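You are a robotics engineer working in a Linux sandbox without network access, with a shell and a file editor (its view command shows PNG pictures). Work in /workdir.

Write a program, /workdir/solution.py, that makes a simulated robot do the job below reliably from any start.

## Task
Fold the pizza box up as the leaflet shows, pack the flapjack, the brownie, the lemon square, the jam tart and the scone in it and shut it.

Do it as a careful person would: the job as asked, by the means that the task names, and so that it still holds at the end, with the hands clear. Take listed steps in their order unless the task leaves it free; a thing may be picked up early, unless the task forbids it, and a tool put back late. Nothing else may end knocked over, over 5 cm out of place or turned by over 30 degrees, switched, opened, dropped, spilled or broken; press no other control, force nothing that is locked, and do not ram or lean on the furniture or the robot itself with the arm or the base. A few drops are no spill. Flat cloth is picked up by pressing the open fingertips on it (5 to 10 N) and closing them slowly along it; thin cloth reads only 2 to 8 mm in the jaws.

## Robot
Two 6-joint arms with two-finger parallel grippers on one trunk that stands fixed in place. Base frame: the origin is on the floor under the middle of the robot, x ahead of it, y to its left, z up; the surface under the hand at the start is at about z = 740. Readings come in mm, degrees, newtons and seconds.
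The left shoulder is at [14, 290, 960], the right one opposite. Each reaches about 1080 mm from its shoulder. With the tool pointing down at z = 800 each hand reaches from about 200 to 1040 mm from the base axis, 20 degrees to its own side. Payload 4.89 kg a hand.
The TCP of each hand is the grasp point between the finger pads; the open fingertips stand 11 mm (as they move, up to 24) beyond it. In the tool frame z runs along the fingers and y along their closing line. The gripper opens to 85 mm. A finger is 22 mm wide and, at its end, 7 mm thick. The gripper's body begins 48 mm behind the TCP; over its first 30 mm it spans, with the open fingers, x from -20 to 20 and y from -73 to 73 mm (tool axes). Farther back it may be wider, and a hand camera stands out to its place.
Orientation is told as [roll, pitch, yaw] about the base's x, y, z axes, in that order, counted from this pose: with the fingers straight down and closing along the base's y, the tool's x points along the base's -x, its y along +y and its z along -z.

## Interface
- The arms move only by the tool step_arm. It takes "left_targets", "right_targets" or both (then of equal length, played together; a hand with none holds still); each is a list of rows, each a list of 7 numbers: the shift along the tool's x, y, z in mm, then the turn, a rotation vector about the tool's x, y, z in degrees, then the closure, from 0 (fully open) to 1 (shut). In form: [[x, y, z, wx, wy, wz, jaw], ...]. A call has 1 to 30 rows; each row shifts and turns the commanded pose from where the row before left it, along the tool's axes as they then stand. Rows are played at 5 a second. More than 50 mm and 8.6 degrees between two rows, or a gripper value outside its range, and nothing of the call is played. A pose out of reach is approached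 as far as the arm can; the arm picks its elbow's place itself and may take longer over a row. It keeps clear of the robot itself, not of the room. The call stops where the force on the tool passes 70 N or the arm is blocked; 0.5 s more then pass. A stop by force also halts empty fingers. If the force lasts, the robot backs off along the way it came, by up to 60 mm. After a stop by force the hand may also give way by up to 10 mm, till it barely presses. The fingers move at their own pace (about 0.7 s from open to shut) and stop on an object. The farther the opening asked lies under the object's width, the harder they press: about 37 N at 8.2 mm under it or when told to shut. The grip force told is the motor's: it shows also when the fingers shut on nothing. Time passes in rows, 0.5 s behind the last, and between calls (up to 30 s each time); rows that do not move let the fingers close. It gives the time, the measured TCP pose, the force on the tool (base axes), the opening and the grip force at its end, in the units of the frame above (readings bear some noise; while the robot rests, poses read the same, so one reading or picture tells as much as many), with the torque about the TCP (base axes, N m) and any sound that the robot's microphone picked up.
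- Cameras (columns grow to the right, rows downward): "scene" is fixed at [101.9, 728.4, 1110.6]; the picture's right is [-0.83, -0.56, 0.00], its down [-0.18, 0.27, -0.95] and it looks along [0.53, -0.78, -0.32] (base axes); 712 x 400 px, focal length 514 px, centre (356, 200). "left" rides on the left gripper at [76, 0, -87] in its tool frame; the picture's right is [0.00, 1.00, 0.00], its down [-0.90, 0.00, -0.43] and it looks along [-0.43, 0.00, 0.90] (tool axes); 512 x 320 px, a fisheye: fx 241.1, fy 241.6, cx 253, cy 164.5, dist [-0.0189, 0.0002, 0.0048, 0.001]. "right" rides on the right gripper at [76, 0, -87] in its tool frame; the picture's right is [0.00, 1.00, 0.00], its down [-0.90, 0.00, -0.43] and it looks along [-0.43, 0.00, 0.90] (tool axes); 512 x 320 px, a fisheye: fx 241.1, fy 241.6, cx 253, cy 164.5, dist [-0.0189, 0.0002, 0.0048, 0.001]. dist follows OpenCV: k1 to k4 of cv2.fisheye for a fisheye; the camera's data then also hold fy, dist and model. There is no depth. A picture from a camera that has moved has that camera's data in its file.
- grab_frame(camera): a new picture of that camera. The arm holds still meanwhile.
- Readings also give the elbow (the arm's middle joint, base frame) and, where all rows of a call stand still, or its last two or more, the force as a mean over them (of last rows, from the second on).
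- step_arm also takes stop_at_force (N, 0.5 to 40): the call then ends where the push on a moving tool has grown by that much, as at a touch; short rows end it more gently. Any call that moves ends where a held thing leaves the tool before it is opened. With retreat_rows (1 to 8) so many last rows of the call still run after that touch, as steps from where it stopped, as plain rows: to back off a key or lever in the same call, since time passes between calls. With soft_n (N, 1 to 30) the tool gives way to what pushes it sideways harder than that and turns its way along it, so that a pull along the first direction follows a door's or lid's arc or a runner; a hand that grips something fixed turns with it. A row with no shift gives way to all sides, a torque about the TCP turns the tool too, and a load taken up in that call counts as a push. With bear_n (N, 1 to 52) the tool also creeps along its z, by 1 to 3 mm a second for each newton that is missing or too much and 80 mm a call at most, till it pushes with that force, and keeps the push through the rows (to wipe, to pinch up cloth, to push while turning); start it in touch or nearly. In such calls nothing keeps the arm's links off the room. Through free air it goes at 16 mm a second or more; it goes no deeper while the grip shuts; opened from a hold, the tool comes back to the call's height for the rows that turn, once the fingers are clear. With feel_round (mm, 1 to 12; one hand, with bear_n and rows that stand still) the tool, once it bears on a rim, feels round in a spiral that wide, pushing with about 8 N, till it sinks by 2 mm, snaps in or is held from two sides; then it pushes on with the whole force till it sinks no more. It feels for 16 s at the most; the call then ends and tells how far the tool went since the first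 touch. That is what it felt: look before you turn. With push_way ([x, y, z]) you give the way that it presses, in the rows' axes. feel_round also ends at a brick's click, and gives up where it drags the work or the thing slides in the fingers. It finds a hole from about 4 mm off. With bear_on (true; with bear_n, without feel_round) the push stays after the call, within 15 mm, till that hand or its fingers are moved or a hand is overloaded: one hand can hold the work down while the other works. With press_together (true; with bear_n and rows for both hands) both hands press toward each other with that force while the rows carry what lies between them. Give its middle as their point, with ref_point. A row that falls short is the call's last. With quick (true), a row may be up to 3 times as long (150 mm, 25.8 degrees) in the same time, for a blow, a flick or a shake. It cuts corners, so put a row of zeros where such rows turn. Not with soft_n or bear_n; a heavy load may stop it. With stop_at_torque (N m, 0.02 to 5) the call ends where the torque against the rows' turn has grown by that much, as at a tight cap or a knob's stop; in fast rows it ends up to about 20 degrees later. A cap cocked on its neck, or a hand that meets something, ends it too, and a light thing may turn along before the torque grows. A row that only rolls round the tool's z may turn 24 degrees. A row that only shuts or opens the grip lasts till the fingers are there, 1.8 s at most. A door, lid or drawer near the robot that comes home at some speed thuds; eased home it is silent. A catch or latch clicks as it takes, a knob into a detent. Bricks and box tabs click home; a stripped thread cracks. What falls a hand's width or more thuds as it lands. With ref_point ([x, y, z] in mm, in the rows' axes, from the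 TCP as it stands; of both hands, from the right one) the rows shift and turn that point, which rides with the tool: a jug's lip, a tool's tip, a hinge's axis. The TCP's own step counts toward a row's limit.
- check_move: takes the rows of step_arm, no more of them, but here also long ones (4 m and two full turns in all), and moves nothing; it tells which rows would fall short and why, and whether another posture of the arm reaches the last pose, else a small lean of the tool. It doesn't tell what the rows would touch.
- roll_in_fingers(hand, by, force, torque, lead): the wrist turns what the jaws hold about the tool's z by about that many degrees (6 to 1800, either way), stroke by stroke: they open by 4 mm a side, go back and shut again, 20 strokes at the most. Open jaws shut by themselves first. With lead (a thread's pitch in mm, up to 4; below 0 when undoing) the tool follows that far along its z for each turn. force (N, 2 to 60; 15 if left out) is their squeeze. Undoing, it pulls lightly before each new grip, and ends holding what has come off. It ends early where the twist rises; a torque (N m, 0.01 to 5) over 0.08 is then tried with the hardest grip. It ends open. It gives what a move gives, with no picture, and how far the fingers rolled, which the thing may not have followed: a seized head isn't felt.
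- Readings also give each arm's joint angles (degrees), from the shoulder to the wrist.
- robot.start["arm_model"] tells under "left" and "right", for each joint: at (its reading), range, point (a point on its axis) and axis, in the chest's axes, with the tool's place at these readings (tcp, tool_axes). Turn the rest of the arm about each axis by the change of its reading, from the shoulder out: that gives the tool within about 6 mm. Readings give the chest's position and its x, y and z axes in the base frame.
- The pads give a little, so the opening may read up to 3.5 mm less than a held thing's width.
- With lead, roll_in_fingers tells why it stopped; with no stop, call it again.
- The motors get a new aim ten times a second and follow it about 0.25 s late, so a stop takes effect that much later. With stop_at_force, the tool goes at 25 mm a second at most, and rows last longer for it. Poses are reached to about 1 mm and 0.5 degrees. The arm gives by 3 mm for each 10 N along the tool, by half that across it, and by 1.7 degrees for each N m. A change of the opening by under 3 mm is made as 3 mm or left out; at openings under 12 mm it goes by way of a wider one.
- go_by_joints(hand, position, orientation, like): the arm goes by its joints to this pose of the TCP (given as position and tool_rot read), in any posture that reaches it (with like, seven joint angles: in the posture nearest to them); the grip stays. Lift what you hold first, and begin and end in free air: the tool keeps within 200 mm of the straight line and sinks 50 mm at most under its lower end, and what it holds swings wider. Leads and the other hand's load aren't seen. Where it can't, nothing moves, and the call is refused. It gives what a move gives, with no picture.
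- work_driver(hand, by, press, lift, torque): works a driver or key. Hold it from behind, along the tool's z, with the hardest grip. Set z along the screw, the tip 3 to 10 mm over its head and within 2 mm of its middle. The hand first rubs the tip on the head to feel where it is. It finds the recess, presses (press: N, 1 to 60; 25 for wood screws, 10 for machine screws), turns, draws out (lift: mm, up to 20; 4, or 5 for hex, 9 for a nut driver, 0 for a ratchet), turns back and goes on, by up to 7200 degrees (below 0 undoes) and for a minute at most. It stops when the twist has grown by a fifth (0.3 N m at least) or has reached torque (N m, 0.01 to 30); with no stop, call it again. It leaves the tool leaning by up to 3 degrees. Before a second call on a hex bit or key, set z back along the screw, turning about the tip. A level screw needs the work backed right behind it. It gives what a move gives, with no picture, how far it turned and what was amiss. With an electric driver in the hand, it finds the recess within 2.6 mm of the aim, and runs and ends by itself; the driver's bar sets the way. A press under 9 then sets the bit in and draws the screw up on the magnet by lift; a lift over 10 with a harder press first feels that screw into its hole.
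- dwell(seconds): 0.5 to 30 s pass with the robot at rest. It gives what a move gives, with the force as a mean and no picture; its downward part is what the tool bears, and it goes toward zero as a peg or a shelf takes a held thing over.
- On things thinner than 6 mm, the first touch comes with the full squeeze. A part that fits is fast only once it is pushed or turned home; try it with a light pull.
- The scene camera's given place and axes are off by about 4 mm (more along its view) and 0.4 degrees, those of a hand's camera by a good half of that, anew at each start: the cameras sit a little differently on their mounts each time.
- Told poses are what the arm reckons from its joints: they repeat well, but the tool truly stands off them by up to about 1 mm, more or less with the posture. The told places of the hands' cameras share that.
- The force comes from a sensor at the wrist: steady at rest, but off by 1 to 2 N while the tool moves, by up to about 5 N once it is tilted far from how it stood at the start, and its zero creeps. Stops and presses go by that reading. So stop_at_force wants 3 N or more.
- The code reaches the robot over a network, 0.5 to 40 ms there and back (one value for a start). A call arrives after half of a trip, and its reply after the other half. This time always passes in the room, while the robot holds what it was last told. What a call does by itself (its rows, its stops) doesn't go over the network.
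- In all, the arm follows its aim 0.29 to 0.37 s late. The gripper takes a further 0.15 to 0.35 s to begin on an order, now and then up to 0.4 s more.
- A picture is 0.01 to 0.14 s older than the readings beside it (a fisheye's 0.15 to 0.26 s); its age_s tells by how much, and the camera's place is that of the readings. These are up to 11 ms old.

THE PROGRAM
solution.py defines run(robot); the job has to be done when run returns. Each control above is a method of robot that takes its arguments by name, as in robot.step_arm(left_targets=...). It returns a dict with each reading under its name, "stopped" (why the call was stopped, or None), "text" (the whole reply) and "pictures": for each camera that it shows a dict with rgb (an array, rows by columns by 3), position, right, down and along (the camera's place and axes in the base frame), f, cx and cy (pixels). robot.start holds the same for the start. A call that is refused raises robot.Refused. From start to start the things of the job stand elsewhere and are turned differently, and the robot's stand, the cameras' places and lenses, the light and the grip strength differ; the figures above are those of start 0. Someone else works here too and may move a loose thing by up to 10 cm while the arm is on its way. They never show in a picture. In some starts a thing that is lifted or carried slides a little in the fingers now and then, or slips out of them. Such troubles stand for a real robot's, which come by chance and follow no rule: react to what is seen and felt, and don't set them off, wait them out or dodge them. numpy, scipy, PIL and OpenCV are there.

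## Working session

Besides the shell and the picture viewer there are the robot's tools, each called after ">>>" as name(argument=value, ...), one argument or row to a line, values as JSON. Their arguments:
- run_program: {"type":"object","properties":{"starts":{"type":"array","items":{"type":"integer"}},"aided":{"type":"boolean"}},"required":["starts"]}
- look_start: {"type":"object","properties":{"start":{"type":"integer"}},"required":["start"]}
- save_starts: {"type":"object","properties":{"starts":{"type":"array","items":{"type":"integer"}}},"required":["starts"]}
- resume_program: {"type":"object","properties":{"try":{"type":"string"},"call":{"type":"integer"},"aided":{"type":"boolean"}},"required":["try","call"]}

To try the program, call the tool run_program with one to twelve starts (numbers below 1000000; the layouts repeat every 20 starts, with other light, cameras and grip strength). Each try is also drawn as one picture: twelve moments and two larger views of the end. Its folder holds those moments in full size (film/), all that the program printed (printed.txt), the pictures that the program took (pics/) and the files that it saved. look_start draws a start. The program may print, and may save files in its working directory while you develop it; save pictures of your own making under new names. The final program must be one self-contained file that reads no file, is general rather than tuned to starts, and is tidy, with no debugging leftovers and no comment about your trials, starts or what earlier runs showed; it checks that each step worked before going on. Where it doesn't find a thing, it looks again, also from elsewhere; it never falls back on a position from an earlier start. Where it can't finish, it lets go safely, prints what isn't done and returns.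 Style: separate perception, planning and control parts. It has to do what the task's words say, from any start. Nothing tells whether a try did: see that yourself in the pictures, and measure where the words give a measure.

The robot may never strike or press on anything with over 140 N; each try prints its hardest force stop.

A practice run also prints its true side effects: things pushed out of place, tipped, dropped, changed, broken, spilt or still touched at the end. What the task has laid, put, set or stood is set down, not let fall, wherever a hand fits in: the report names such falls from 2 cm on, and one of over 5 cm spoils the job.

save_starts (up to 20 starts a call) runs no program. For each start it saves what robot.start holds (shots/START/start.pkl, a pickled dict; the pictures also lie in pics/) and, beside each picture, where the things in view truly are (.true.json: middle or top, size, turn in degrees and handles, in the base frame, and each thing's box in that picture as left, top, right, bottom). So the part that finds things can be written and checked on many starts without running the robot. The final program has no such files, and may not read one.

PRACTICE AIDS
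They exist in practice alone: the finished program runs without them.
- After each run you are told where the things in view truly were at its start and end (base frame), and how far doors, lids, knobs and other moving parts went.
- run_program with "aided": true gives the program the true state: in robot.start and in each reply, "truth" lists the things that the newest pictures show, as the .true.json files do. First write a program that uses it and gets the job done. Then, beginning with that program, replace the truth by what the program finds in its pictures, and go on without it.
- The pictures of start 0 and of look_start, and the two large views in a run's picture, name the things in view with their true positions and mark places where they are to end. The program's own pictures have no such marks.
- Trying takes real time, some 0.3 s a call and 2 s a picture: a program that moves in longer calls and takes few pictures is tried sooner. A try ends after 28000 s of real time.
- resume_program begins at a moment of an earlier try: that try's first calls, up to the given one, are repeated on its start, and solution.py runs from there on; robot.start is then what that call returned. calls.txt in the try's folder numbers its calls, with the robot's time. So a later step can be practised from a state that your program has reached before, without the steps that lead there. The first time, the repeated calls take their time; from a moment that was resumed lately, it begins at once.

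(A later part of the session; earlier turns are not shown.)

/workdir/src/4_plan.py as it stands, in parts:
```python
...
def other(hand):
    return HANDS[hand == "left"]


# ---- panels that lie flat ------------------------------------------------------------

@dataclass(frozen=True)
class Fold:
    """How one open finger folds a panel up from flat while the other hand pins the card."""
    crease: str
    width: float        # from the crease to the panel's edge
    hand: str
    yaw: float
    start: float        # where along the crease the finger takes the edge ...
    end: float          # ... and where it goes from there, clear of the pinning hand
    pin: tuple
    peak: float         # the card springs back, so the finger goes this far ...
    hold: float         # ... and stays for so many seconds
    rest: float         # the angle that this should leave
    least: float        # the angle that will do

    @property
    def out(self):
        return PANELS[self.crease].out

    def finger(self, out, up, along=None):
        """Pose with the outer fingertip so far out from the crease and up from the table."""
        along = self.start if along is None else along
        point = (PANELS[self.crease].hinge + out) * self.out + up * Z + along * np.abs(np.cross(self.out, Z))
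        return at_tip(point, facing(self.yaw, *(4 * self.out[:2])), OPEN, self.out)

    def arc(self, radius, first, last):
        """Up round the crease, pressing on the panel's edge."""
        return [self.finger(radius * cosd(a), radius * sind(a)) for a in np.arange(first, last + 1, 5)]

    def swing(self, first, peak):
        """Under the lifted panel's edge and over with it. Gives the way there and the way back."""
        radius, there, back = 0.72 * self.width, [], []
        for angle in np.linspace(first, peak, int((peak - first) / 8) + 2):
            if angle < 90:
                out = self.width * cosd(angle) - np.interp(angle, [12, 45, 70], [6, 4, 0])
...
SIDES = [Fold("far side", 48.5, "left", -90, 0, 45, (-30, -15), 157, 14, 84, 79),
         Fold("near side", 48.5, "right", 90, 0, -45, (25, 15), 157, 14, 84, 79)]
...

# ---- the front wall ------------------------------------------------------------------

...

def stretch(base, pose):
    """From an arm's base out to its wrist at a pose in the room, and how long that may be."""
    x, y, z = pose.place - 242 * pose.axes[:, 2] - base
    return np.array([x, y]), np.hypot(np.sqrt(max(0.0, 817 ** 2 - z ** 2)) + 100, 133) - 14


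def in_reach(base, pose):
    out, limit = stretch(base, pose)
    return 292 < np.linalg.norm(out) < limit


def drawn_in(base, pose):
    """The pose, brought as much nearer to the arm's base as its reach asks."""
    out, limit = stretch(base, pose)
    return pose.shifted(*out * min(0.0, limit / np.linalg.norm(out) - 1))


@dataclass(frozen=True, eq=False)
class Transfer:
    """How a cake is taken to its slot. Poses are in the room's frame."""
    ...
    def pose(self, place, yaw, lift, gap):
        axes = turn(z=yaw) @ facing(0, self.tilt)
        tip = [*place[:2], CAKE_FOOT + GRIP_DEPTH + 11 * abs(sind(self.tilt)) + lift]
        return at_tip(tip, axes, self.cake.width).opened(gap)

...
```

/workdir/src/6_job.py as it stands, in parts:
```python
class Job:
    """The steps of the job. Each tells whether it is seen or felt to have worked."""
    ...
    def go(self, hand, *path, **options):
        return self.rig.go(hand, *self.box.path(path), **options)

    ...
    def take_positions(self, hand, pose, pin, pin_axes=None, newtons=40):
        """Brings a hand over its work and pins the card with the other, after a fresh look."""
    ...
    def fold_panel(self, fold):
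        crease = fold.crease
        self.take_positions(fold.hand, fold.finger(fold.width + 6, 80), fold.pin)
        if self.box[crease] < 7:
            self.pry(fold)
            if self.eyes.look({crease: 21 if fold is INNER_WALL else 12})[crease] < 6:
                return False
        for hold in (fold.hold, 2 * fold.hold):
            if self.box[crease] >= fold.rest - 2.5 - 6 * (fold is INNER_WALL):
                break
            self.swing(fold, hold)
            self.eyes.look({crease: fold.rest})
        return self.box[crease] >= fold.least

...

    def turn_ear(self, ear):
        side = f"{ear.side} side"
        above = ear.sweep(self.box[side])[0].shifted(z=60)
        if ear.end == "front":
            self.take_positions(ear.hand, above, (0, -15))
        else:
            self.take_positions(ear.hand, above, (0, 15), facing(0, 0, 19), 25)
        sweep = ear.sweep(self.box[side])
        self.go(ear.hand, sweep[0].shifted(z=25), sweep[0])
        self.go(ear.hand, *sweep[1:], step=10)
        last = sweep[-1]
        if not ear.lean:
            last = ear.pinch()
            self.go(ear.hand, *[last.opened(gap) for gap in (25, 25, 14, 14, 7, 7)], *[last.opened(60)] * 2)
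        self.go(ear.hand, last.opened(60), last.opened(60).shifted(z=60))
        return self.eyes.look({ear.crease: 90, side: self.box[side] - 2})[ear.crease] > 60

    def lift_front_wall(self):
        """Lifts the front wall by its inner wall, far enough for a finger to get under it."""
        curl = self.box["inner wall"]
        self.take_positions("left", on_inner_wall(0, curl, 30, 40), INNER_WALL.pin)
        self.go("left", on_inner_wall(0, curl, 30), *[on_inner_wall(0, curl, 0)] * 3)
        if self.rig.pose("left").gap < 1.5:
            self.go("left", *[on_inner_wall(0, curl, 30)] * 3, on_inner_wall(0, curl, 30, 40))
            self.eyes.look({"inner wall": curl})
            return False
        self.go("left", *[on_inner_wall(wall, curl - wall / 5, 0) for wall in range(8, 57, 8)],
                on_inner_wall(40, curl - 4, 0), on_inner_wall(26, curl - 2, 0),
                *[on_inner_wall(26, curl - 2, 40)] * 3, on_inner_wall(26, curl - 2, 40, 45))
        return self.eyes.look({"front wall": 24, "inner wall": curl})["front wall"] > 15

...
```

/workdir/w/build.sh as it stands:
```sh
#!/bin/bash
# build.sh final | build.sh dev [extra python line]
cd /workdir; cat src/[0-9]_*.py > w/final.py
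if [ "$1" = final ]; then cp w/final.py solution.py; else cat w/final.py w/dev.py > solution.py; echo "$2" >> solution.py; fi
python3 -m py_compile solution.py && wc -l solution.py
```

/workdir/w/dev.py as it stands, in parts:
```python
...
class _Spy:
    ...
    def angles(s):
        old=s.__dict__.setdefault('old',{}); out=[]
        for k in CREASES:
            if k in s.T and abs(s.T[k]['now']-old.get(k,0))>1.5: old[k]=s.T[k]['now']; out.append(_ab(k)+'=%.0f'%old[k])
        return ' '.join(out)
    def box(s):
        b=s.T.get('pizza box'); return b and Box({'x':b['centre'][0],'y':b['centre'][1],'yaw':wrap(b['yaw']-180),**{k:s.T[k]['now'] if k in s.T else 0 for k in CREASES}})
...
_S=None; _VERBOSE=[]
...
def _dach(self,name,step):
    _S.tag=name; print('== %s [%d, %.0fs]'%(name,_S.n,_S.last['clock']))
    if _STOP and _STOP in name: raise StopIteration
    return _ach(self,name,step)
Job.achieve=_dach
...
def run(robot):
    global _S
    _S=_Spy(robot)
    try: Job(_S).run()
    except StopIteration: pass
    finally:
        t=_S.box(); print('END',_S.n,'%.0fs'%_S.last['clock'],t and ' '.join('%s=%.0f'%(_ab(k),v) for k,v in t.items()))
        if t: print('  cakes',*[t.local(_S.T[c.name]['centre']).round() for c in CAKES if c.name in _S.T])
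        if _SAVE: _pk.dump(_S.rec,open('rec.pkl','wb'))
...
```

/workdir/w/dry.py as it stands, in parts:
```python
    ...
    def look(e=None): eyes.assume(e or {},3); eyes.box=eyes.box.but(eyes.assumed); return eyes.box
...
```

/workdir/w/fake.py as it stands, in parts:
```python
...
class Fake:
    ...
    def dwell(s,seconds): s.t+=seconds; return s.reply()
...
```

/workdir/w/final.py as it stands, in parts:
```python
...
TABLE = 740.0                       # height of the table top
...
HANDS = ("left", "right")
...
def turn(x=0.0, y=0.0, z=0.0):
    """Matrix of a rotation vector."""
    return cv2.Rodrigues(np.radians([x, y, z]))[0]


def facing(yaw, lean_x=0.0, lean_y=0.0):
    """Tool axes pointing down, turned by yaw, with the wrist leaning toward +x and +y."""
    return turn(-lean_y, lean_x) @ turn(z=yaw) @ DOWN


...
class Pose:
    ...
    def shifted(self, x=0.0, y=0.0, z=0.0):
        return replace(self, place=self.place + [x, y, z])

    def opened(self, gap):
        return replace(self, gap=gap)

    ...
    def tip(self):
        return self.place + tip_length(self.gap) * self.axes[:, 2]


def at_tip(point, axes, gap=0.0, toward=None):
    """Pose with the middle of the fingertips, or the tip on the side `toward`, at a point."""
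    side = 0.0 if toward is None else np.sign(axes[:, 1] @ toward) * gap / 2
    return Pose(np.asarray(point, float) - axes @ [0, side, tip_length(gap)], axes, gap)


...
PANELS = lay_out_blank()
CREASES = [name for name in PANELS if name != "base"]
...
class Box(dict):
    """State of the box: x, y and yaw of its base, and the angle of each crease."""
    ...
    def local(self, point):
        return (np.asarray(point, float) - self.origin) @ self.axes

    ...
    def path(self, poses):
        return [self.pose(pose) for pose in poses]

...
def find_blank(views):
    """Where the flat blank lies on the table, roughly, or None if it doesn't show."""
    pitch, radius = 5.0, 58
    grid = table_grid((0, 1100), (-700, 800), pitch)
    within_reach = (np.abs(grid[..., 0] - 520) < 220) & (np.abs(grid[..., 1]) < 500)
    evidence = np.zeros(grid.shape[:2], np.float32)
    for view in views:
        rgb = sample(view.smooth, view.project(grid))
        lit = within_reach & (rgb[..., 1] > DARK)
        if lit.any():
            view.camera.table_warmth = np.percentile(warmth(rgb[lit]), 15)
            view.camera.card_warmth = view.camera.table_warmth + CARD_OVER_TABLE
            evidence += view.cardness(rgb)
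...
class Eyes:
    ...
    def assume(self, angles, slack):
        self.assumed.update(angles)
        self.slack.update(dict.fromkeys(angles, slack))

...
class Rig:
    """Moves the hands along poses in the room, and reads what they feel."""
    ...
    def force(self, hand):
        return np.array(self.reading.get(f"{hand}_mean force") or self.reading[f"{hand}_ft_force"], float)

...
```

```bash
cd /workdir; grep -n "ear_path\|def ear" w/*.py | cut -c1-220 | head -20; grep -n -A12 "def ear_path" w/fold.py | cut -c1-220; sed -n 95,112p runs/059_start114/calls.txt | cut -c1-200; ls runs/059_start114/pics | tail -20 | tr '\n' ' '
```

```text
w/e1.py:29:    box=rig.truebox(); sw,pinch=ear_path(-1,1,facing(-90,0,-LEAN)); sw=box.poses(sw)
w/e2.py:6:def ear(rig,h,side,end,R):
w/e2.py:7:    box=rig.truebox(); sw,pinch=ear_path(side,end,R); sw=box.poses(sw)
w/e5.py:6:def ear(rig,h,side,end,R):
w/e5.py:7:    box=rig.truebox(); sw,pinch=ear_path(side,end,R,x0=86.5); sw=box.poses(sw)
w/fold.py:34:def ear_path(side,end,R,gap=44,z=27.,x0=96.):
34:def ear_path(side,end,R,gap=44,z=27.,x0=96.):
35-    """inner finger's tip round the ear's crease; a inward of it, b along the flat ear"""
36-    yh=88. if end>0 else -89.; inward=-side*X
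37-    def P(a,b,g=gap,x=x0):
38-        tip=np.array([side*(x-a),yh+end*b,z]); return at_tip(tip,R,g,inward)
39-    lead=18*R[0,2]/R[2,2]*-side
40-    sweep=[P(-27-2*lead,36),P(-6-lead,38),P(8-lead,35),P(19-lead,24),P(27-lead,10),P(30-lead,-4),P(28,-16),P(26,-22)]
41-    pinch=lambda g:P(g/2+1.4,-22,g,86.5-z*R[0,2]/R[2,2]*-side)
42-    return sweep,pinch
43-def felt(rig,box,h,cr):
44-    q=rig.pose(h); side=np.sign(q.R[:,1]@box.R@cr.out)*q.gap/2
45-    p=box.local(q.p+q.R@[0,side,tip_length(q.gap)]); return (p-cr.at)@cr.out,p[2]
46-def swing_path(cr,along0,along1,R,peak,start=12.):
95 144.8 s step_arm
96 145.8 s dwell
97 145.8 s grab_frame
98 145.8 s grab_frame
99 145.8 s grab_frame
100 147.1 s step_arm
101 150.6 s step_arm
102 152.3 s step_arm
103 153.3 s dwell
104 153.3 s grab_frame
105 153.3 s grab_frame
106 153.3 s grab_frame
107 154.8 s step_arm
108 155.8 s dwell
109 155.8 s grab_frame
110 155.8 s grab_frame
111 155.8 s grab_frame
112 157.1 s step_arm
137_right.json 137_right.png 142_scene.json 142_scene.png 143_left.json 143_left.png 144_right.json 144_right.png 147_scene.json 147_scene.png 148_left.json 148_left.png 149_right.json 149_right.png 154_scene.json 154_scene.png 155_left.json 155_left.png 156_right.json 156_right.png 
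```

View /workdir/runs/059_start114/film.png

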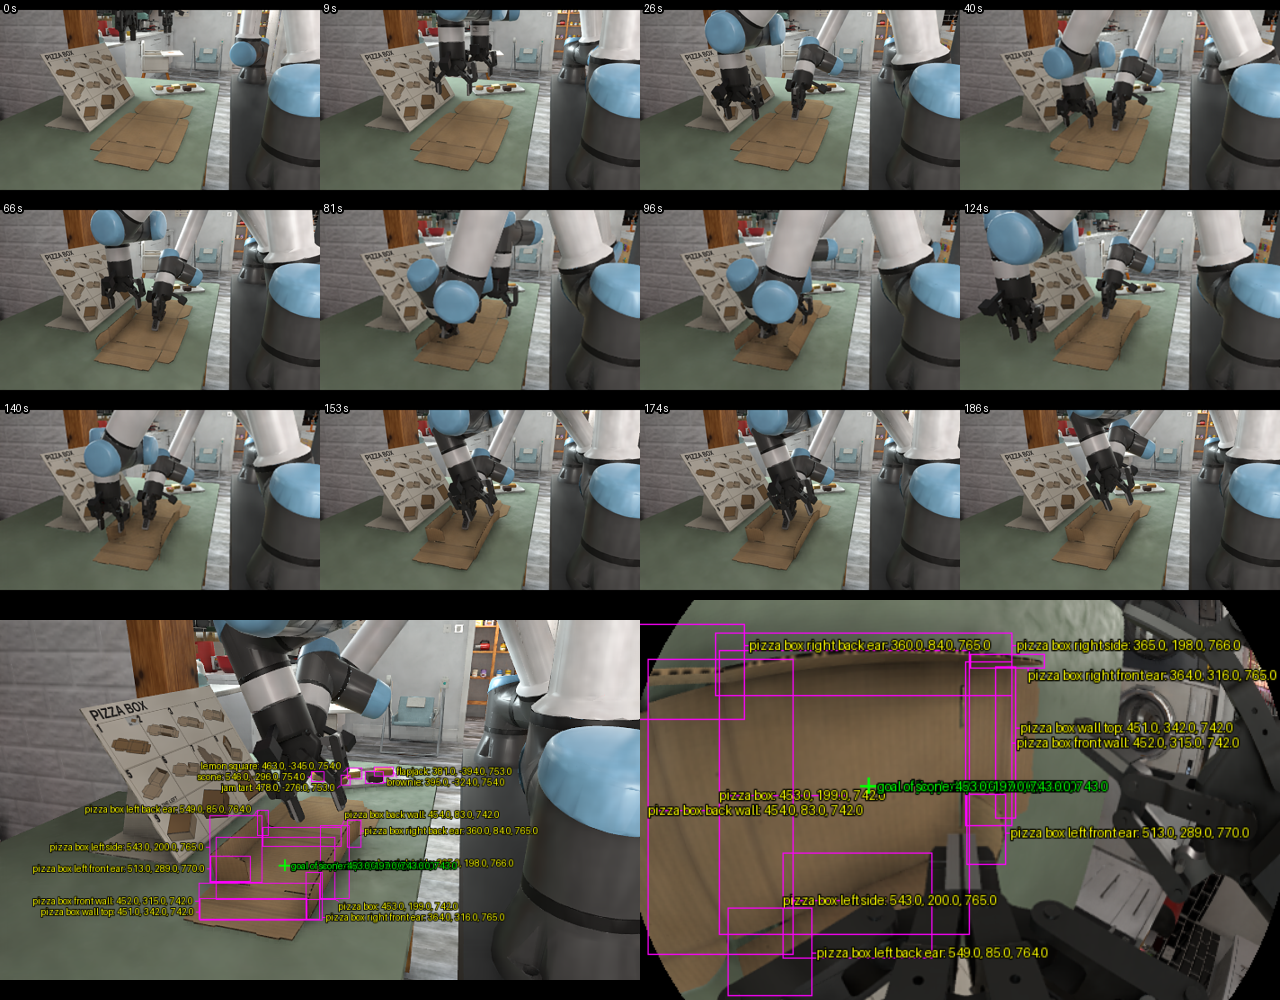

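```bash
cd /workdir/w; python3 - <<'EOF'
s=open('dev.py').read()
s=s.replace("""    _S.tag=name; print('== %s [%d, %.0fs]'%(name,_S.n,_S.last['clock']))
    if _STOP and _STOP in name: raise StopIteration
""","""    global _RESUME
    if _RESUME:
        if name!=_RESUME['tag']: return True
        e=self.eyes; p=_RESUME['pre']; e.box=Box(p['box']); e.assumed=p['assumed']; e.slack=p['slack']
        for k,c in _RESUME['cams'].items(): e.cameras[k].__dict__.update({a:np.array(v) if a=='mount' else v for a,v in c.items()})
        for h in HANDS:
            if self.rig.aim[h].gap<1.5: self.rig.aim[h]=self.rig.aim[h].opened(0)
        _RESUME=None
    _S.tag=name; print('== %s [%d, %.0fs]'%(name,_S.n,_S.last['clock']))
    if _STOP and _STOP in name: raise StopIteration
    if _ONCE:
        if not step(): raise StopIteration
        return True
""")
s=s.replace("""    _S=_Spy(robot)
""","""    _S=_Spy(robot)
    if _RESUME:
        _S.n=_RESUME['n']; _S.start={**_S.dwell(seconds=.5),'arm_model':_RESUME['arm'],'chest position':_RESUME['chest']}
""")
s+='''_RESUME=None; _ONCE=False; _TRACE=0
_move=Rig.move
def _dmove(self,paths,step=48.,spin=8.4,**k):
    if not _TRACE or k or any(self.aim[h].tip[2]>TABLE+_TRACEZ and p[-1].tip[2]>TABLE+_TRACEZ for h,p in paths.items()): return _move(self,paths,step,spin,**k)
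    for i in range(0,max(map(len,paths.values())),_TRACE):
        _move(self,{h:p[i:i+_TRACE] or p[-1:] for h,p in paths.items()},step,spin); t=_S.box()
        print('     ',_S.n,*['%s %s g%.0f F%s'%(h[0],t.local(self.pose(h).tip).round(),self.pose(h).gap,self.force(h).round()) for h in paths],_S.angles())
    return False
Rig.move=_dmove; _TRACEZ=70
'''
open('dev.py','w').write(s)
open('res.py','w').write('''"""res.py RUN STEP [exp.py] : builds a dev solution that resumes at a step"""
import sys,pickle,glob,re,subprocess,numpy as np
d=glob.glob('/workdir/runs/%s*'%sys.argv[1])[0]; rec=pickle.load(open(d+'/rec.pkl','rb'))
m=[m for m in re.finditer(r'== (.*) \\[(\\d+),',open(d+'/printed.txt').read()) if sys.argv[2] in m[1]][0]; n=int(m[2])
r=[r for r in rec if r['kind']=='look' and r['n']>n][0]; st=pickle.load(open('/workdir/shots/14/start.pkl','rb'))
f=lambda o:{k:f(v) for k,v in o.items()} if isinstance(o,dict) else o.tolist() if hasattr(o,'tolist') else o
R=dict(tag=m[1],n=n,pre=f(r['pre']),cams=f(r['cams']),arm={h:{'point':st['arm_model'][h]['point'][:1]} for h in('left','right')},chest=st['chest position'])
subprocess.run(['/workdir/w/build.sh','dev','_RESUME=%r\\n'%R+(open('/workdir/w/'+sys.argv[3]).read() if sys.argv[3:] else '')])
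print('resume',d.split('/')[-1],'call',n,m[1])
''')
EOF
cat > x.py <<'EOF'
_ONCE=True; _STOP='inner wall'
_te=Job.turn_ear
def _t(self,ear):
    global _TRACE
    tp=self.take_positions
    def tp2(*a,**k):
        global _TRACE
        _TRACE=0; Job.take_positions(self,*a,**k); _TRACE=1
    self.take_positions=tp2
    return _te(self,ear)
Job.turn_ear=_t
EOF
python3 res.py 059_start114 "far front ear" x.py
```

```text
1582 solution.py
resume 059_start114 call 73 turn the far front ear in
```

>>> resume_program(
  try="059_start114",
  call=73,
  aided=true,
)

```text
start 114: the program crashed; ended at 140 s after 20 calls; force stops 1, the hardest at 70 N; side effects: bake box is still touched; bake box left front ear is still touched; picture: runs/060_start114/film.png
truly, at the start (base frame, mm): pizza box middle [445.0, 200.0, 741.0], turned -180.0 degrees; flapjack middle [381.0, -394.0, 753.0], turned 111.0 degrees; pizza box inside top [445.0, 198.0, 743.0], turned -180.0 degrees; brownie middle [395.0, -324.0, 754.0], turned 117.0 degrees; lemon square middle [463.0, -345.0, 754.0], turned 123.0 degrees; jam tart middle [478.0, -276.0, 753.0], turned 129.0 degrees; scone middle [546.0, -296.0, 754.0], turned 135.0 degrees; box leaflet middle [730.0, 49.0, 873.0], turned -89.0 degrees; pizza box left back ear middle [555.0, 85.0, 741.0], turned to 0.0 degrees (shut 90.0, open 0.0); pizza box left lid wing middle [546.0, -30.0, 741.0], turned to 0.0 degrees (shut 90.0, open 0.0); pizza box back wall middle [445.0, 84.0, 741.0], turned to -0.0 degrees (shut 90.0, open 0.0); pizza box left side middle [556.0, 200.0, 741.0], turned to 0.0 degrees (shut 90.0, open 0.0); pizza box lid middle [445.0, -26.0, 741.0], turned to 0.0 degrees (shut 90.0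, open 0.0); cake tray middle [450.0, -322.0, 746.0], turned -59.0 degrees; pizza box lid flap middle [445.0, -132.0, 741.0], turned to 0.0 degrees (shut 90.0, open 0.0); pizza box right back ear middle [335.0, 85.0, 741.0], turned to 0.0 degrees (shut 90.0, open 0.0)
truly, at the end (base frame, mm): pizza box middle [450.0, 200.0, 741.0], turned -179.0 degrees; flapjack middle [381.0, -394.0, 753.0], turned 111.0 degrees; pizza box inside top [450.0, 199.0, 743.0], turned -179.0 degrees; brownie middle [395.0, -324.0, 754.0], turned 117.0 degrees; lemon square middle [463.0, -345.0, 754.0], turned 123.0 degrees; jam tart middle [478.0, -276.0, 753.0], turned 129.0 degrees; pizza box left front ear middle [527.0, 319.0, 765.0], turned to 12.5 degrees (shut 90.0, open 0.0); pizza box back wall middle [453.0, 85.0, 742.0], turned to 0.1 degrees (shut 90.0, open 0.0); pizza box right side middle [362.0, 199.0, 766.0], turned to 86.5 degrees (shut 90.0, open 0.0); pizza box left side middle [536.0, 202.0, 766.0], turned to 92.2 degrees (shut 90.0, open 0.0); pizza box front wall middle [448.0, 316.0, 742.0], turned to 1.0 degrees (shut 90.0, open 0.0); pizza box wall top middle [447.0, 344.0, 742.0], turned to 1.1 degrees (shut 90.0, open 0.0); pizza box inner wall middle [447.0, 371.0, 743.0], turned to -0.0 degrees (shut 90.0, open 0.0); pizza box left back ear middle [543.0, 88.0, 766.0], turned to -10.5 degrees (shut 90.0, open 0.0); pizza box right back ear middle [359.0, 84.0, 765.0], turned to -11.4 degrees (shut 90.0, open 0.0); pizza box right front ear middle [354.0, 315.0, 765.0], turned to -11.4 degrees (shut 90.0, open 0.0)
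truly, parts that move: pizza box left back ear turns from 90 (shut) to 0 (open) degrees: 0 at the start, -24.1 to 0 on the way, -10.5 at the end; pizza box left lid wing turns from 90 (shut) to 0 (open) degrees: 0 at the start, 0 to 0 on the way, 0 at the end; pizza box back wall turns from 90 (shut) to 0 (open) degrees: -0 at the start, -0 to 0.7 on the way, 0.1 at the end; pizza box left side turns from 90 (shut) to 0 (open) degrees: 0 at the start, 0 to 144.7 on the way, 92.2 at the end; pizza box lid turns from 90 (shut) to 0 (open) degrees: 0 at the start, 0 to 0 on the way, 0 at the end; pizza box lid flap turns from 90 (shut) to 0 (open) degrees: 0 at the start, 0 to 0 on the way, 0 at the end; pizza box right back ear turns from 90 (shut) to 0 (open) degrees: 0 at the start, -25.3 to 0 on the way, -11.4 at the end; pizza box front wall turns from 90 (shut) to 0 (open) degrees: -0 at the start, -3.2 to 1 on the way, 1 at the end
== turn the far front ear in [74, 115s]
  L 80 e[-0.6  1.9 -0.4] FBE -0/-10 NFE -1/-11 NBE -0/-11 
  L 87  FFE -1/-10 FBE -0/-10 NFE -1/-11 NBE -0/-11 
      88 l [141. 125.  51.] g44 F[ 0. -0. -0.] FS=86 FFE=-10 FBE=-10 NS=86 NFE=-11 NBE=-11
      89 l [141. 125.  26.] g44 F[ 0. -1.  0.] 
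      90 l [120. 127.  26.] g44 F[ 1. -2.  1.] FS=90 FFE=8
      91 l [106. 124.  26.] g44 F[ 2.  0. -0.] FS=94 FFE=29
      92 l [ 98. 119.  27.] g44 F[ 8. 16.  3.] FW=-3 WT=3 FS=98 FFE=31
   NOTE 93 ['stopped in row 2 (right hand): the force on the tool passed its limit at 70 N (the readings are from after the stop); the commanded pose is now the me']
END 93 140s X=450 Y=200 Y=1 FW=1 WT=1 IW=-0 BW=0 L=0 F=0 FS=92 FFE=12 FBE=-10 FWg=0 NS=86 NFE=-11 NBE=-11 NWg=0
  cakes [ -79. -593.   13.] [ -64. -523.   14.] [   3. -545.   14.] [  20. -476.   13.] [  87. -498.   14.]
Traceback (most recent call last):
  File "solution.py", line 1554, in run
    try: Job(_S).run()
         ~~~~~~~~~~~^^
  File "solution.py", line 1107, in run
    if not self.achieve(name, step):
           ~~~~~~~~~~~~^^^^^^^^^^^^
  File "solution.py", line 1544, in _dach
    if not step(): raise StopIteration
           ~~~~^^
  File "solution.py", line 1580, in _t
    return _te(self,ear)
  File "solution.py", line 1224, in turn_ear
    self.go(ear.hand, *sweep[1:], step=10)
    ~~~~~~~^^^^^^^^^^^^^^^^^^^^^^^^^^^^^^^
  File "solution.py", line 1084, in go
    return self.rig.go(hand, *self.box.path(path), **options)
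           ~~~~~~~~~~~^^^^^^^^^^^^^^^^^^^^^^^^^^^^^^^^^^^^^^^
  File "solution.py", line 1034, in go
    return self.move({hand: path}, **options)
           ~~~~~~~~~^^^^^^^^^^^^^^^^^^^^^^^^^
  File "solution.py", line 1566, in _dmove
    _move(self,{h:p[i:i+_TRACE] or p[-1:] for h,p in paths.items()},step,spin); t=_S.box()
    ~~~~~^^^^^^^^^^^^^^^^^^^^^^^^^^^^^^^^^^^^^^^^^^^^^^^^^^^^^^^^^^^^^^^^^^^^^
  File "solution.py", line 1026, in move
    raise Trouble(self.reading["stopped"] or "a pose is out of reach")
<run_path>.Trouble: stopped in row 2 (right hand): the force on the tool passed its limit at 70 N (the readings are from after the stop); the commanded pose is now the measured one
```

```bash
cd /workdir; python3 - <<'EOF'
p='src/4_plan.py'; s=open(p).read()
old=s[s.index('@dataclass(frozen=True)\nclass Ear:'):s.index('# ---- the front wall')]
new='''@dataclass(frozen=True)
class Ear:
    """How the closed fingers sweep an ear of a standing side round into the box.

    They lean back and push low. A push at the top would tip the side and jam the ear.
    """
    side: str
    end: str
    hand: str

    @property
    def crease(self):
        return f"{self.side} {self.end} ear"

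    def fingers(self, way, lean, lean_in):
        """Poses from how far the tips are in from the side and out from the ear's crease."""
        panel, across = PANELS[self.crease], PANELS[f"{self.side} side"].out
        axes = facing(0, -lean_in * across[0], lean * panel.out[1])
        return [at_tip((87.5 - inward) * across + (panel.hinge + outward) * panel.out + 14 * Z, axes)
                for inward, outward in way]

    def sweeps(self):
        """Ways there and back, the best first. Near its base an arm has to lean more."""
        there = [(-32, 40), (-10, 42), (10, 40), (26, 31), (38, 14), (41, -4), (36, -18), (28, -25), (24, -26)]
        back = [(38, -14), (43, 2), (44, 16)]
        for leans in ((30, 0), (40, 0), (42, 6), (45, 12)):
            yield self.fingers(there, *leans), self.fingers(back, *leans)


FRONT_EARS = [Ear("far", "front", "left"), Ear("near", "front", "left")]
BACK_EARS = [Ear("far", "back", "right"), Ear("near", "back", "right")]


'''
s=s.replace(old,new); open(p,'w').write(s)
p='src/6_job.py'; s=open(p).read()
old=s[s.index('    def turn_ear('):s.index('    def lift_front_wall')]
new='''    def turn_ear(self, ear):
        for there, back in ear.sweeps():
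            if all(in_reach(self.rig.bases[ear.hand], pose) for pose in self.box.path(there)):
                break
        above = there[0].shifted(z=60)
        if ear.end == "front":
            self.take_positions(ear.hand, above, (0, -15))
        else:
            self.take_positions(ear.hand, above, (0, 15), facing(0, 0, 19), 25)
        self.go(ear.hand, there[0].shifted(z=25), there[0])
        self.go(ear.hand, *there[1:], *[there[-1]] * 5, step=10)
        self.go(ear.hand, *back, back[-1].shifted(z=70))
        side = f"{ear.side} side"
        return self.eyes.look({ear.crease: 90, side: self.box[side]})[ear.crease] > 70

'''
s=s.replace(old,new)
s=s.replace('''            self.eyes.look({crease: fold.rest})
''','''            if fold in SIDES:       # On the way over, its ears meet the floor and bend outward.
                self.eyes.assume({name: -11 for name in CREASES if PANELS[name].parent == crease}, 4.0)
            self.eyes.look({crease: fold.rest})
''')
open(p,'w').write(s)
EOF
cd w; ./build.sh dev; OMP_NUM_THREADS=1 python3 dry.py 1 9 18 14 4 0 2>&1 | cut -c1-200 | grep -v '^[0-9]* 4[0-9][0-9] r.* r[0-9]* $' | grep -i 'ear\|fail\|not'; sed -i "s/_STOP='inner wall'/_STOP='near wing'/" x.py;  cat > x.py <<'EOF'
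_ONCE=True; _STOP='near wing'; _VERBOSE=['ear','lift','latch']
EOF
python3 res.py 059_start114 "far front ear" x.py
```

```text
1568 solution.py
fold the near side up | arms 20 link-1/link-1  L[27 31 15] R[-69   1  37] s9
turn the far front ear in | arms 23 link-1/palm T L[27 31 99] R[-57 -17 103] s0
turn the near front ear in | radius -14 left s4
turn the far back ear in | card -1 llink1[ 3. 25. 18.] s0
turn the near back ear in | card -1 llink1[ 3. 25. 18.] s0
crease the near wing | arms 22 palm/palm  L[  44 -184   15] R[ -56 -214   32] s1 | card -1 llink1[ 3. 25. 18.] s0
1570 solution.py
resume 059_start114 call 73 turn the far front ear in
```

>>> resume_program(
  try="059_start114",
  call=73,
  aided=true,
)

```text
start 114: the program ran to its end; ended at 243 s after 112 calls; force stops 0; side effects: bake box is still touched; bake box roll is still touched; picture: runs/061_start114/film.png
truly, at the start (base frame, mm): pizza box middle [445.0, 200.0, 741.0], turned -180.0 degrees; flapjack middle [381.0, -394.0, 753.0], turned 111.0 degrees; pizza box inside top [445.0, 198.0, 743.0], turned -180.0 degrees; brownie middle [395.0, -324.0, 754.0], turned 117.0 degrees; lemon square middle [463.0, -345.0, 754.0], turned 123.0 degrees; jam tart middle [478.0, -276.0, 753.0], turned 129.0 degrees; scone middle [546.0, -296.0, 754.0], turned 135.0 degrees; box leaflet middle [730.0, 49.0, 873.0], turned -89.0 degrees; pizza box left back ear middle [555.0, 85.0, 741.0], turned to 0.0 degrees (shut 90.0, open 0.0); pizza box left lid wing middle [546.0, -30.0, 741.0], turned to 0.0 degrees (shut 90.0, open 0.0); pizza box back wall middle [445.0, 84.0, 741.0], turned to -0.0 degrees (shut 90.0, open 0.0); pizza box left side middle [556.0, 200.0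, 741.0], turned to 0.0 degrees (shut 90.0, open 0.0); pizza box lid middle [445.0, -26.0, 741.0], turned to 0.0 degrees (shut 90.0, open 0.0); cake tray middle [450.0, -322.0, 746.0], turned -59.0 degrees; pizza box lid flap middle [445.0, -132.0, 741.0], turned to 0.0 degrees (shut 90.0, open 0.0); pizza box right back ear middle [335.0, 85.0, 741.0], turned to 0.0 degrees (shut 90.0, open 0.0)
truly, at the end (base frame, mm): pizza box middle [453.0, 202.0, 741.0], turned -178.0 degrees; flapjack middle [381.0, -394.0, 753.0], turned 111.0 degrees; pizza box inside top [453.0, 200.0, 743.0], turned -178.0 degrees; brownie middle [395.0, -324.0, 754.0], turned 117.0 degrees; lemon square middle [463.0, -345.0, 754.0], turned 123.0 degrees; jam tart middle [478.0, -276.0, 753.0], turned 129.0 degrees; scone middle [546.0, -296.0, 754.0], turned 135.0 degrees; pizza box inner wall middle [450.0, 287.0, 767.0], turned to 100.2 degrees (shut 90.0, open 0.0); pizza box front wall middle [450.0, 294.0, 766.0], turned to 89.5 degrees (shut 90.0, open 0.0); pizza box wall top middle [450.0, 290.0, 790.0], turned to 78.8 degrees (shut 90.0, open 0.0); pizza box right back ear middle [397.0, 110.0, 766.0], turned to 86.4 degrees (shut 90.0, open 0.0); pizza box right front ear middle [392.0, 288.0, 766.0], turned to 89.6 degrees (shut 90.0, open 0.0); pizza box right side middle [366.0, 198.0, 766.0], turned to 88.8 degrees (shut 90.0, open 0.0); pizza box left side middle [540.0, 206.0, 766.0], turned to 88.8 degrees (shut 90.0, open 0.0); pizza box back wall middle [458.0, 86.0, 741.0], turned to 0.0 degrees (shut 90.0, open 0.0); pizza box left back ear middle [517.0, 114.0, 766.0], turned to 85.5 degrees (shut 90.0, open 0.0)
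truly, parts that move: pizza box left back ear turns from 90 (shut) to 0 (open) degrees: 0 at the start, -10.5 to 160.4 on the way, 85.5 at the end; pizza box left lid wing turns from 90 (shut) to 0 (open) degrees: 0 at the start, 0 to 0 on the way, 0 at the end; pizza box back wall turns from 90 (shut) to 0 (open) degrees: -0 at the start, -1.5 to 0.2 on the way, 0 at the end; pizza box left side turns from 90 (shut) to 0 (open) degrees: 0 at the start, 0 to 88.8 on the way, 88.8 at the end; pizza box lid turns from 90 (shut) to 0 (open) degrees: 0 at the start, 0 to 0 on the way, 0 at the end; pizza box lid flap turns from 90 (shut) to 0 (open) degrees: 0 at the start, 0 to 0 on the way, 0 at the end; pizza box right back ear turns from 90 (shut) to 0 (open) degrees: 0 at the start, -11.4 to 161.9 on the way, 86.4 at the end; pizza box right side turns from 90 (shut) to 0 (open) degrees: 86.5 at the start, 80.8 to 88.8 on the way, 88.8 at the end
 ] g0.0/30.1 NFE=82
  L 106  FBE 0/-10 NS 80/81 NFE 83/82 NBE -0/-11 
== crease the inner wall [106, 152s]
  L 111  FBE -0/-10 NBE -0/-11 
  L 118  IW 15/16 FBE 0/-10 NBE -0/-11 
  L 125 e[0.2 1.6 0. ] IW 87/86 FBE -0/-10 NBE -0/-11 
== lift the front wall [125, 174s]
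     126 l F[ 0.4 -0.5  0.4] g30.1/0.1 IW=86
  L 130 e[-0.2  2.2 -0. ] FBE -0/-10 NBE -0/-11 
     131 l F[-0.2 -3.6  5. ] g2.8/34.0 
     132 l F[ 0.5 -1.4 -0.1] g40.0/0.0 FW=20
  L 136 e[-0.5  1.9  0. ] FW 18/20 IW 88/86 FBE -0/-10 NBE -0/-11 
== roll the front wall over and latch it [136, 184s]
     137 l F[ 1.4 -0.7  0.2] g85.2/0.1 
  L 141 e[-0.   1.6  0.3] FBE -0/-10 NBE -0/-11 
     142 l F[1.2 3.5 0.3] g46.8/1.2 FW=83 FFE=88 NFE=88
   NOTE 143 ['stopped in row 8 (left hand): the held thing left the tool; ']
     143 l F[-0.6 -1.4  1.6] g32.9/1.0 FW=90 WT=6 IW=114 FS=83 FFE=90 NS=83 NFE=90
     144 l F[  0.4 -22.2  16.6] g22.9/28.5 WT=26 IW=118 FS=85 NS=85
     145 l F[-1.8  7.6 23.1] g9.3/20.7 WT=56 IW=122 FS=88 NS=88
     146 r F[ 0.5  1.7 -0.3] g0.0/32.6 WT=59 IW=120
     147 r F[ -0.2 -12.4   8.1] g0.0/32.1 
     148 r F[ -3.6 -14.5  19. ] g0.0/32.4 
     149 r F[ -4.7 -15.7  25.4] g0.0/32.2 WT=61 IW=118
     150 r F[ -3.9 -16.2  30.8] g0.0/32.0 WT=66 IW=114
   NOTE 151 ['heard: click, click']
     151 r F[ -4.5 -16.5  35.4] g0.0/31.6 WT=81 IW=100
     152 r F[ 0.6  1.4 -0.1] g0.0/31.9 
     153 l F[ 0.6 -0.3  0.1] g44.3/0.0 WT=79
== turn the far back ear in [153, 210s]
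     154 r F[0.2 1.1 0.4] g0.0/31.8 
     155 l F[0.3 0.7 0. ] g0.0/28.8 
  L 159 e[-0.3  2.4  0.3] FBE -0/-10 NBE -0/-11 
     160 l F[-2.9  0.1 20.7] g0.0/28.9 
     161 l F[-3.6 -0.4 25. ] g0.0/28.8 
     162 r F[1.3 0.7 0.2] g0.0/32.3 
  L 166 e[-0.2  2.9  0.5] FBE -0/-10 NBE -0/-11 
     167 r F[ 0.4  1.3 -0.1] g0.0/32.3 
     168 r F[-0.3  0.6 -0.3] g0.0/31.6 FBE=160
     169 r F[-0.2  1.3 -0.2] g0.0/32.0 FBE=86
  L 173 e[-0.5  3.1  0.7] FS 86/89 FBE 84/86 NBE -0/-11 
== turn the near back ear in [173, 231s]
     174 r F[ 0.4  0.4 -0.2] g0.0/31.6 
  L 178 e[-0.4  3.   0.7] NBE -0/-11 
     179 r F[0.8 0.6 0.2] g0.0/32.1 
     180 r F[ 1.9  0.9 -0.4] g0.0/31.8 NBE=162
     181 r F[-0.1  1.7  0.2] g0.0/31.8 NBE=86
  L 185 e[-0.3  3.1  0.8] NS 89/89 NBE 90/86 
== crease the near wing [185, 243s]
END 185 243s X=453 Y=202 Y=2 FW=90 WT=79 IW=100 BW=0 L=0 F=0 FS=89 FFE=90 FBE=86 FWg=0 NS=89 NFE=90 NBE=86 NWg=0
  cakes [ -93. -593.   13.] [ -76. -524.   14.] [  -9. -547.   14.] [   8. -479.   13.] [  76. -501.   14.]
```

```bash
cd /workdir; head -22 runs/061_start114/printed.txt
```

```text
== turn the far front ear in [74, 115s]
     75 l F[0.6 0.  0.8] g0.0/30.9 FS=86 FFE=-10 NS=86 NFE=-11 NBE=-11
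     76 r F[0.4 1.5 0.1] g0.0/31.9 FBE=-10
  L 80 e[-0.7  2.  -0.2] FFE -3/-10 FBE -0/-10 NFE -0/-11 NBE -0/-11 
     81 r F[-2.3 -1.2 18.3] g0.0/32.3 
     82 r F[-5.2 -2.3 38.9] g0.0/32.0 
     83 l F[0.1 0.8 0.1] g0.0/30.8 
  L 87 e[-0.3  2.2 -0.3] FBE -0/-10 NFE -1/-11 NBE -0/-11 
     88 l F[0.7 1.  0.4] g0.0/31.2 
     89 l F[-0.2  0.8  1. ] g0.0/30.6 FS=80 FFE=156
     90 l F[0.9 0.3 0. ] g0.0/30.8 FFE=83
  L 94  FS 78/80 FFE 80/83 FBE -0/-10 NFE -0/-11 NBE -0/-11 
== turn the near front ear in [94, 140s]
     95 l F[ 0.2  0.7 -0.3] g0.0/30.9 
  L 99 e[0.3 3.2 0. ] FBE 0/-10 NFE -0/-11 NBE -0/-11 
     100 l F[ 1.   1.3 -0.1] g0.0/31.0 
     101 l F[1.9 1.6 0.2] g0.0/30.7 NS=81 NFE=153
     102 l F[0.7 1.1 0. ] g0.0/30.1 NFE=82
  L 106  FBE 0/-10 NS 80/81 NFE 83/82 NBE -0/-11 
== crease the inner wall [106, 152s]
  L 111  FBE -0/-10 NBE -0/-11 
  L 118  IW 15/16 FBE 0/-10 NBE -0/-11 
```

```bash
cd /workdir; python3 - <<'EOF'
p='src/4_plan.py'; s=open(p).read()
s=s.replace("def fingers(self, way, lean, lean_in):","def fingers(self, way, lean, swivel):")
s=s.replace("axes = facing(0, -lean_in * across[0], lean * panel.out[1])","axes = turn(z=swivel * across[0] * panel.out[1]) @ facing(0, 0, lean * panel.out[1])")
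s=s.replace("((30, 0), (40, 0), (42, 6), (45, 12))","((30, 0), (40, 0), (42, 10), (45, 20), (45, 28))")
s=s.replace("(28, -25), (24, -26)]","(28, -25), (22.5, -26)]")
old=s[s.index('def stretch('):s.index('@dataclass(frozen=True, eq=False)\nclass Transfer')]
s=s.replace(old,'')
s=s.replace('''    return HANDS[hand == "left"]

''','''    return HANDS[hand == "left"]


def within_reach(base, pose):
    """A pose in the room, moved toward or away from an arm's base as far as its reach asks."""
    x, y, z = pose.place - 242 * pose.axes[:, 2] - base
    farthest = np.hypot(np.sqrt(max(0.0, 817 ** 2 - z ** 2)) + 100, 133) - 14
    change = np.clip(np.hypot(x, y), 292, farthest) / np.hypot(x, y) - 1
    return pose.shifted(x * change, y * change)


def in_reach(base, pose):
    return np.allclose(within_reach(base, pose).place, pose.place)

''')
open(p,'w').write(s)
p='src/5_rig.py'; s=open(p).read()
s=s.replace('drawn_in','within_reach'); open(p,'w').write(s)
EOF
cd w; ./build.sh dev; OMP_NUM_THREADS=1 python3 dry.py 1 9 15 14 4 11 2>&1 | cut -c1-200 | grep -v '^[0-9]* 4[0-9][0-9] r.* r[0-9]* $' | grep -i 'ear\|fail\|not'
```

```text
1563 solution.py
fold the near side up | arms 20 link-1/link-1  L[27 31 15] R[-69   1  37] s9
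turn the far front ear in | arms 23 link-1/palm T L[27 31 99] R[-57 -17 103] s15
turn the far back ear in | card -1 llink1[ 3. 25. 18.] s15
turn the near back ear in | card -1 llink1[ 3. 25. 18.] s15
crease the near wing | arms 22 palm/palm  L[  44 -184   15] R[ -56 -214   32] s1 | card -1 llink1[ 3. 25. 18.] s15
```

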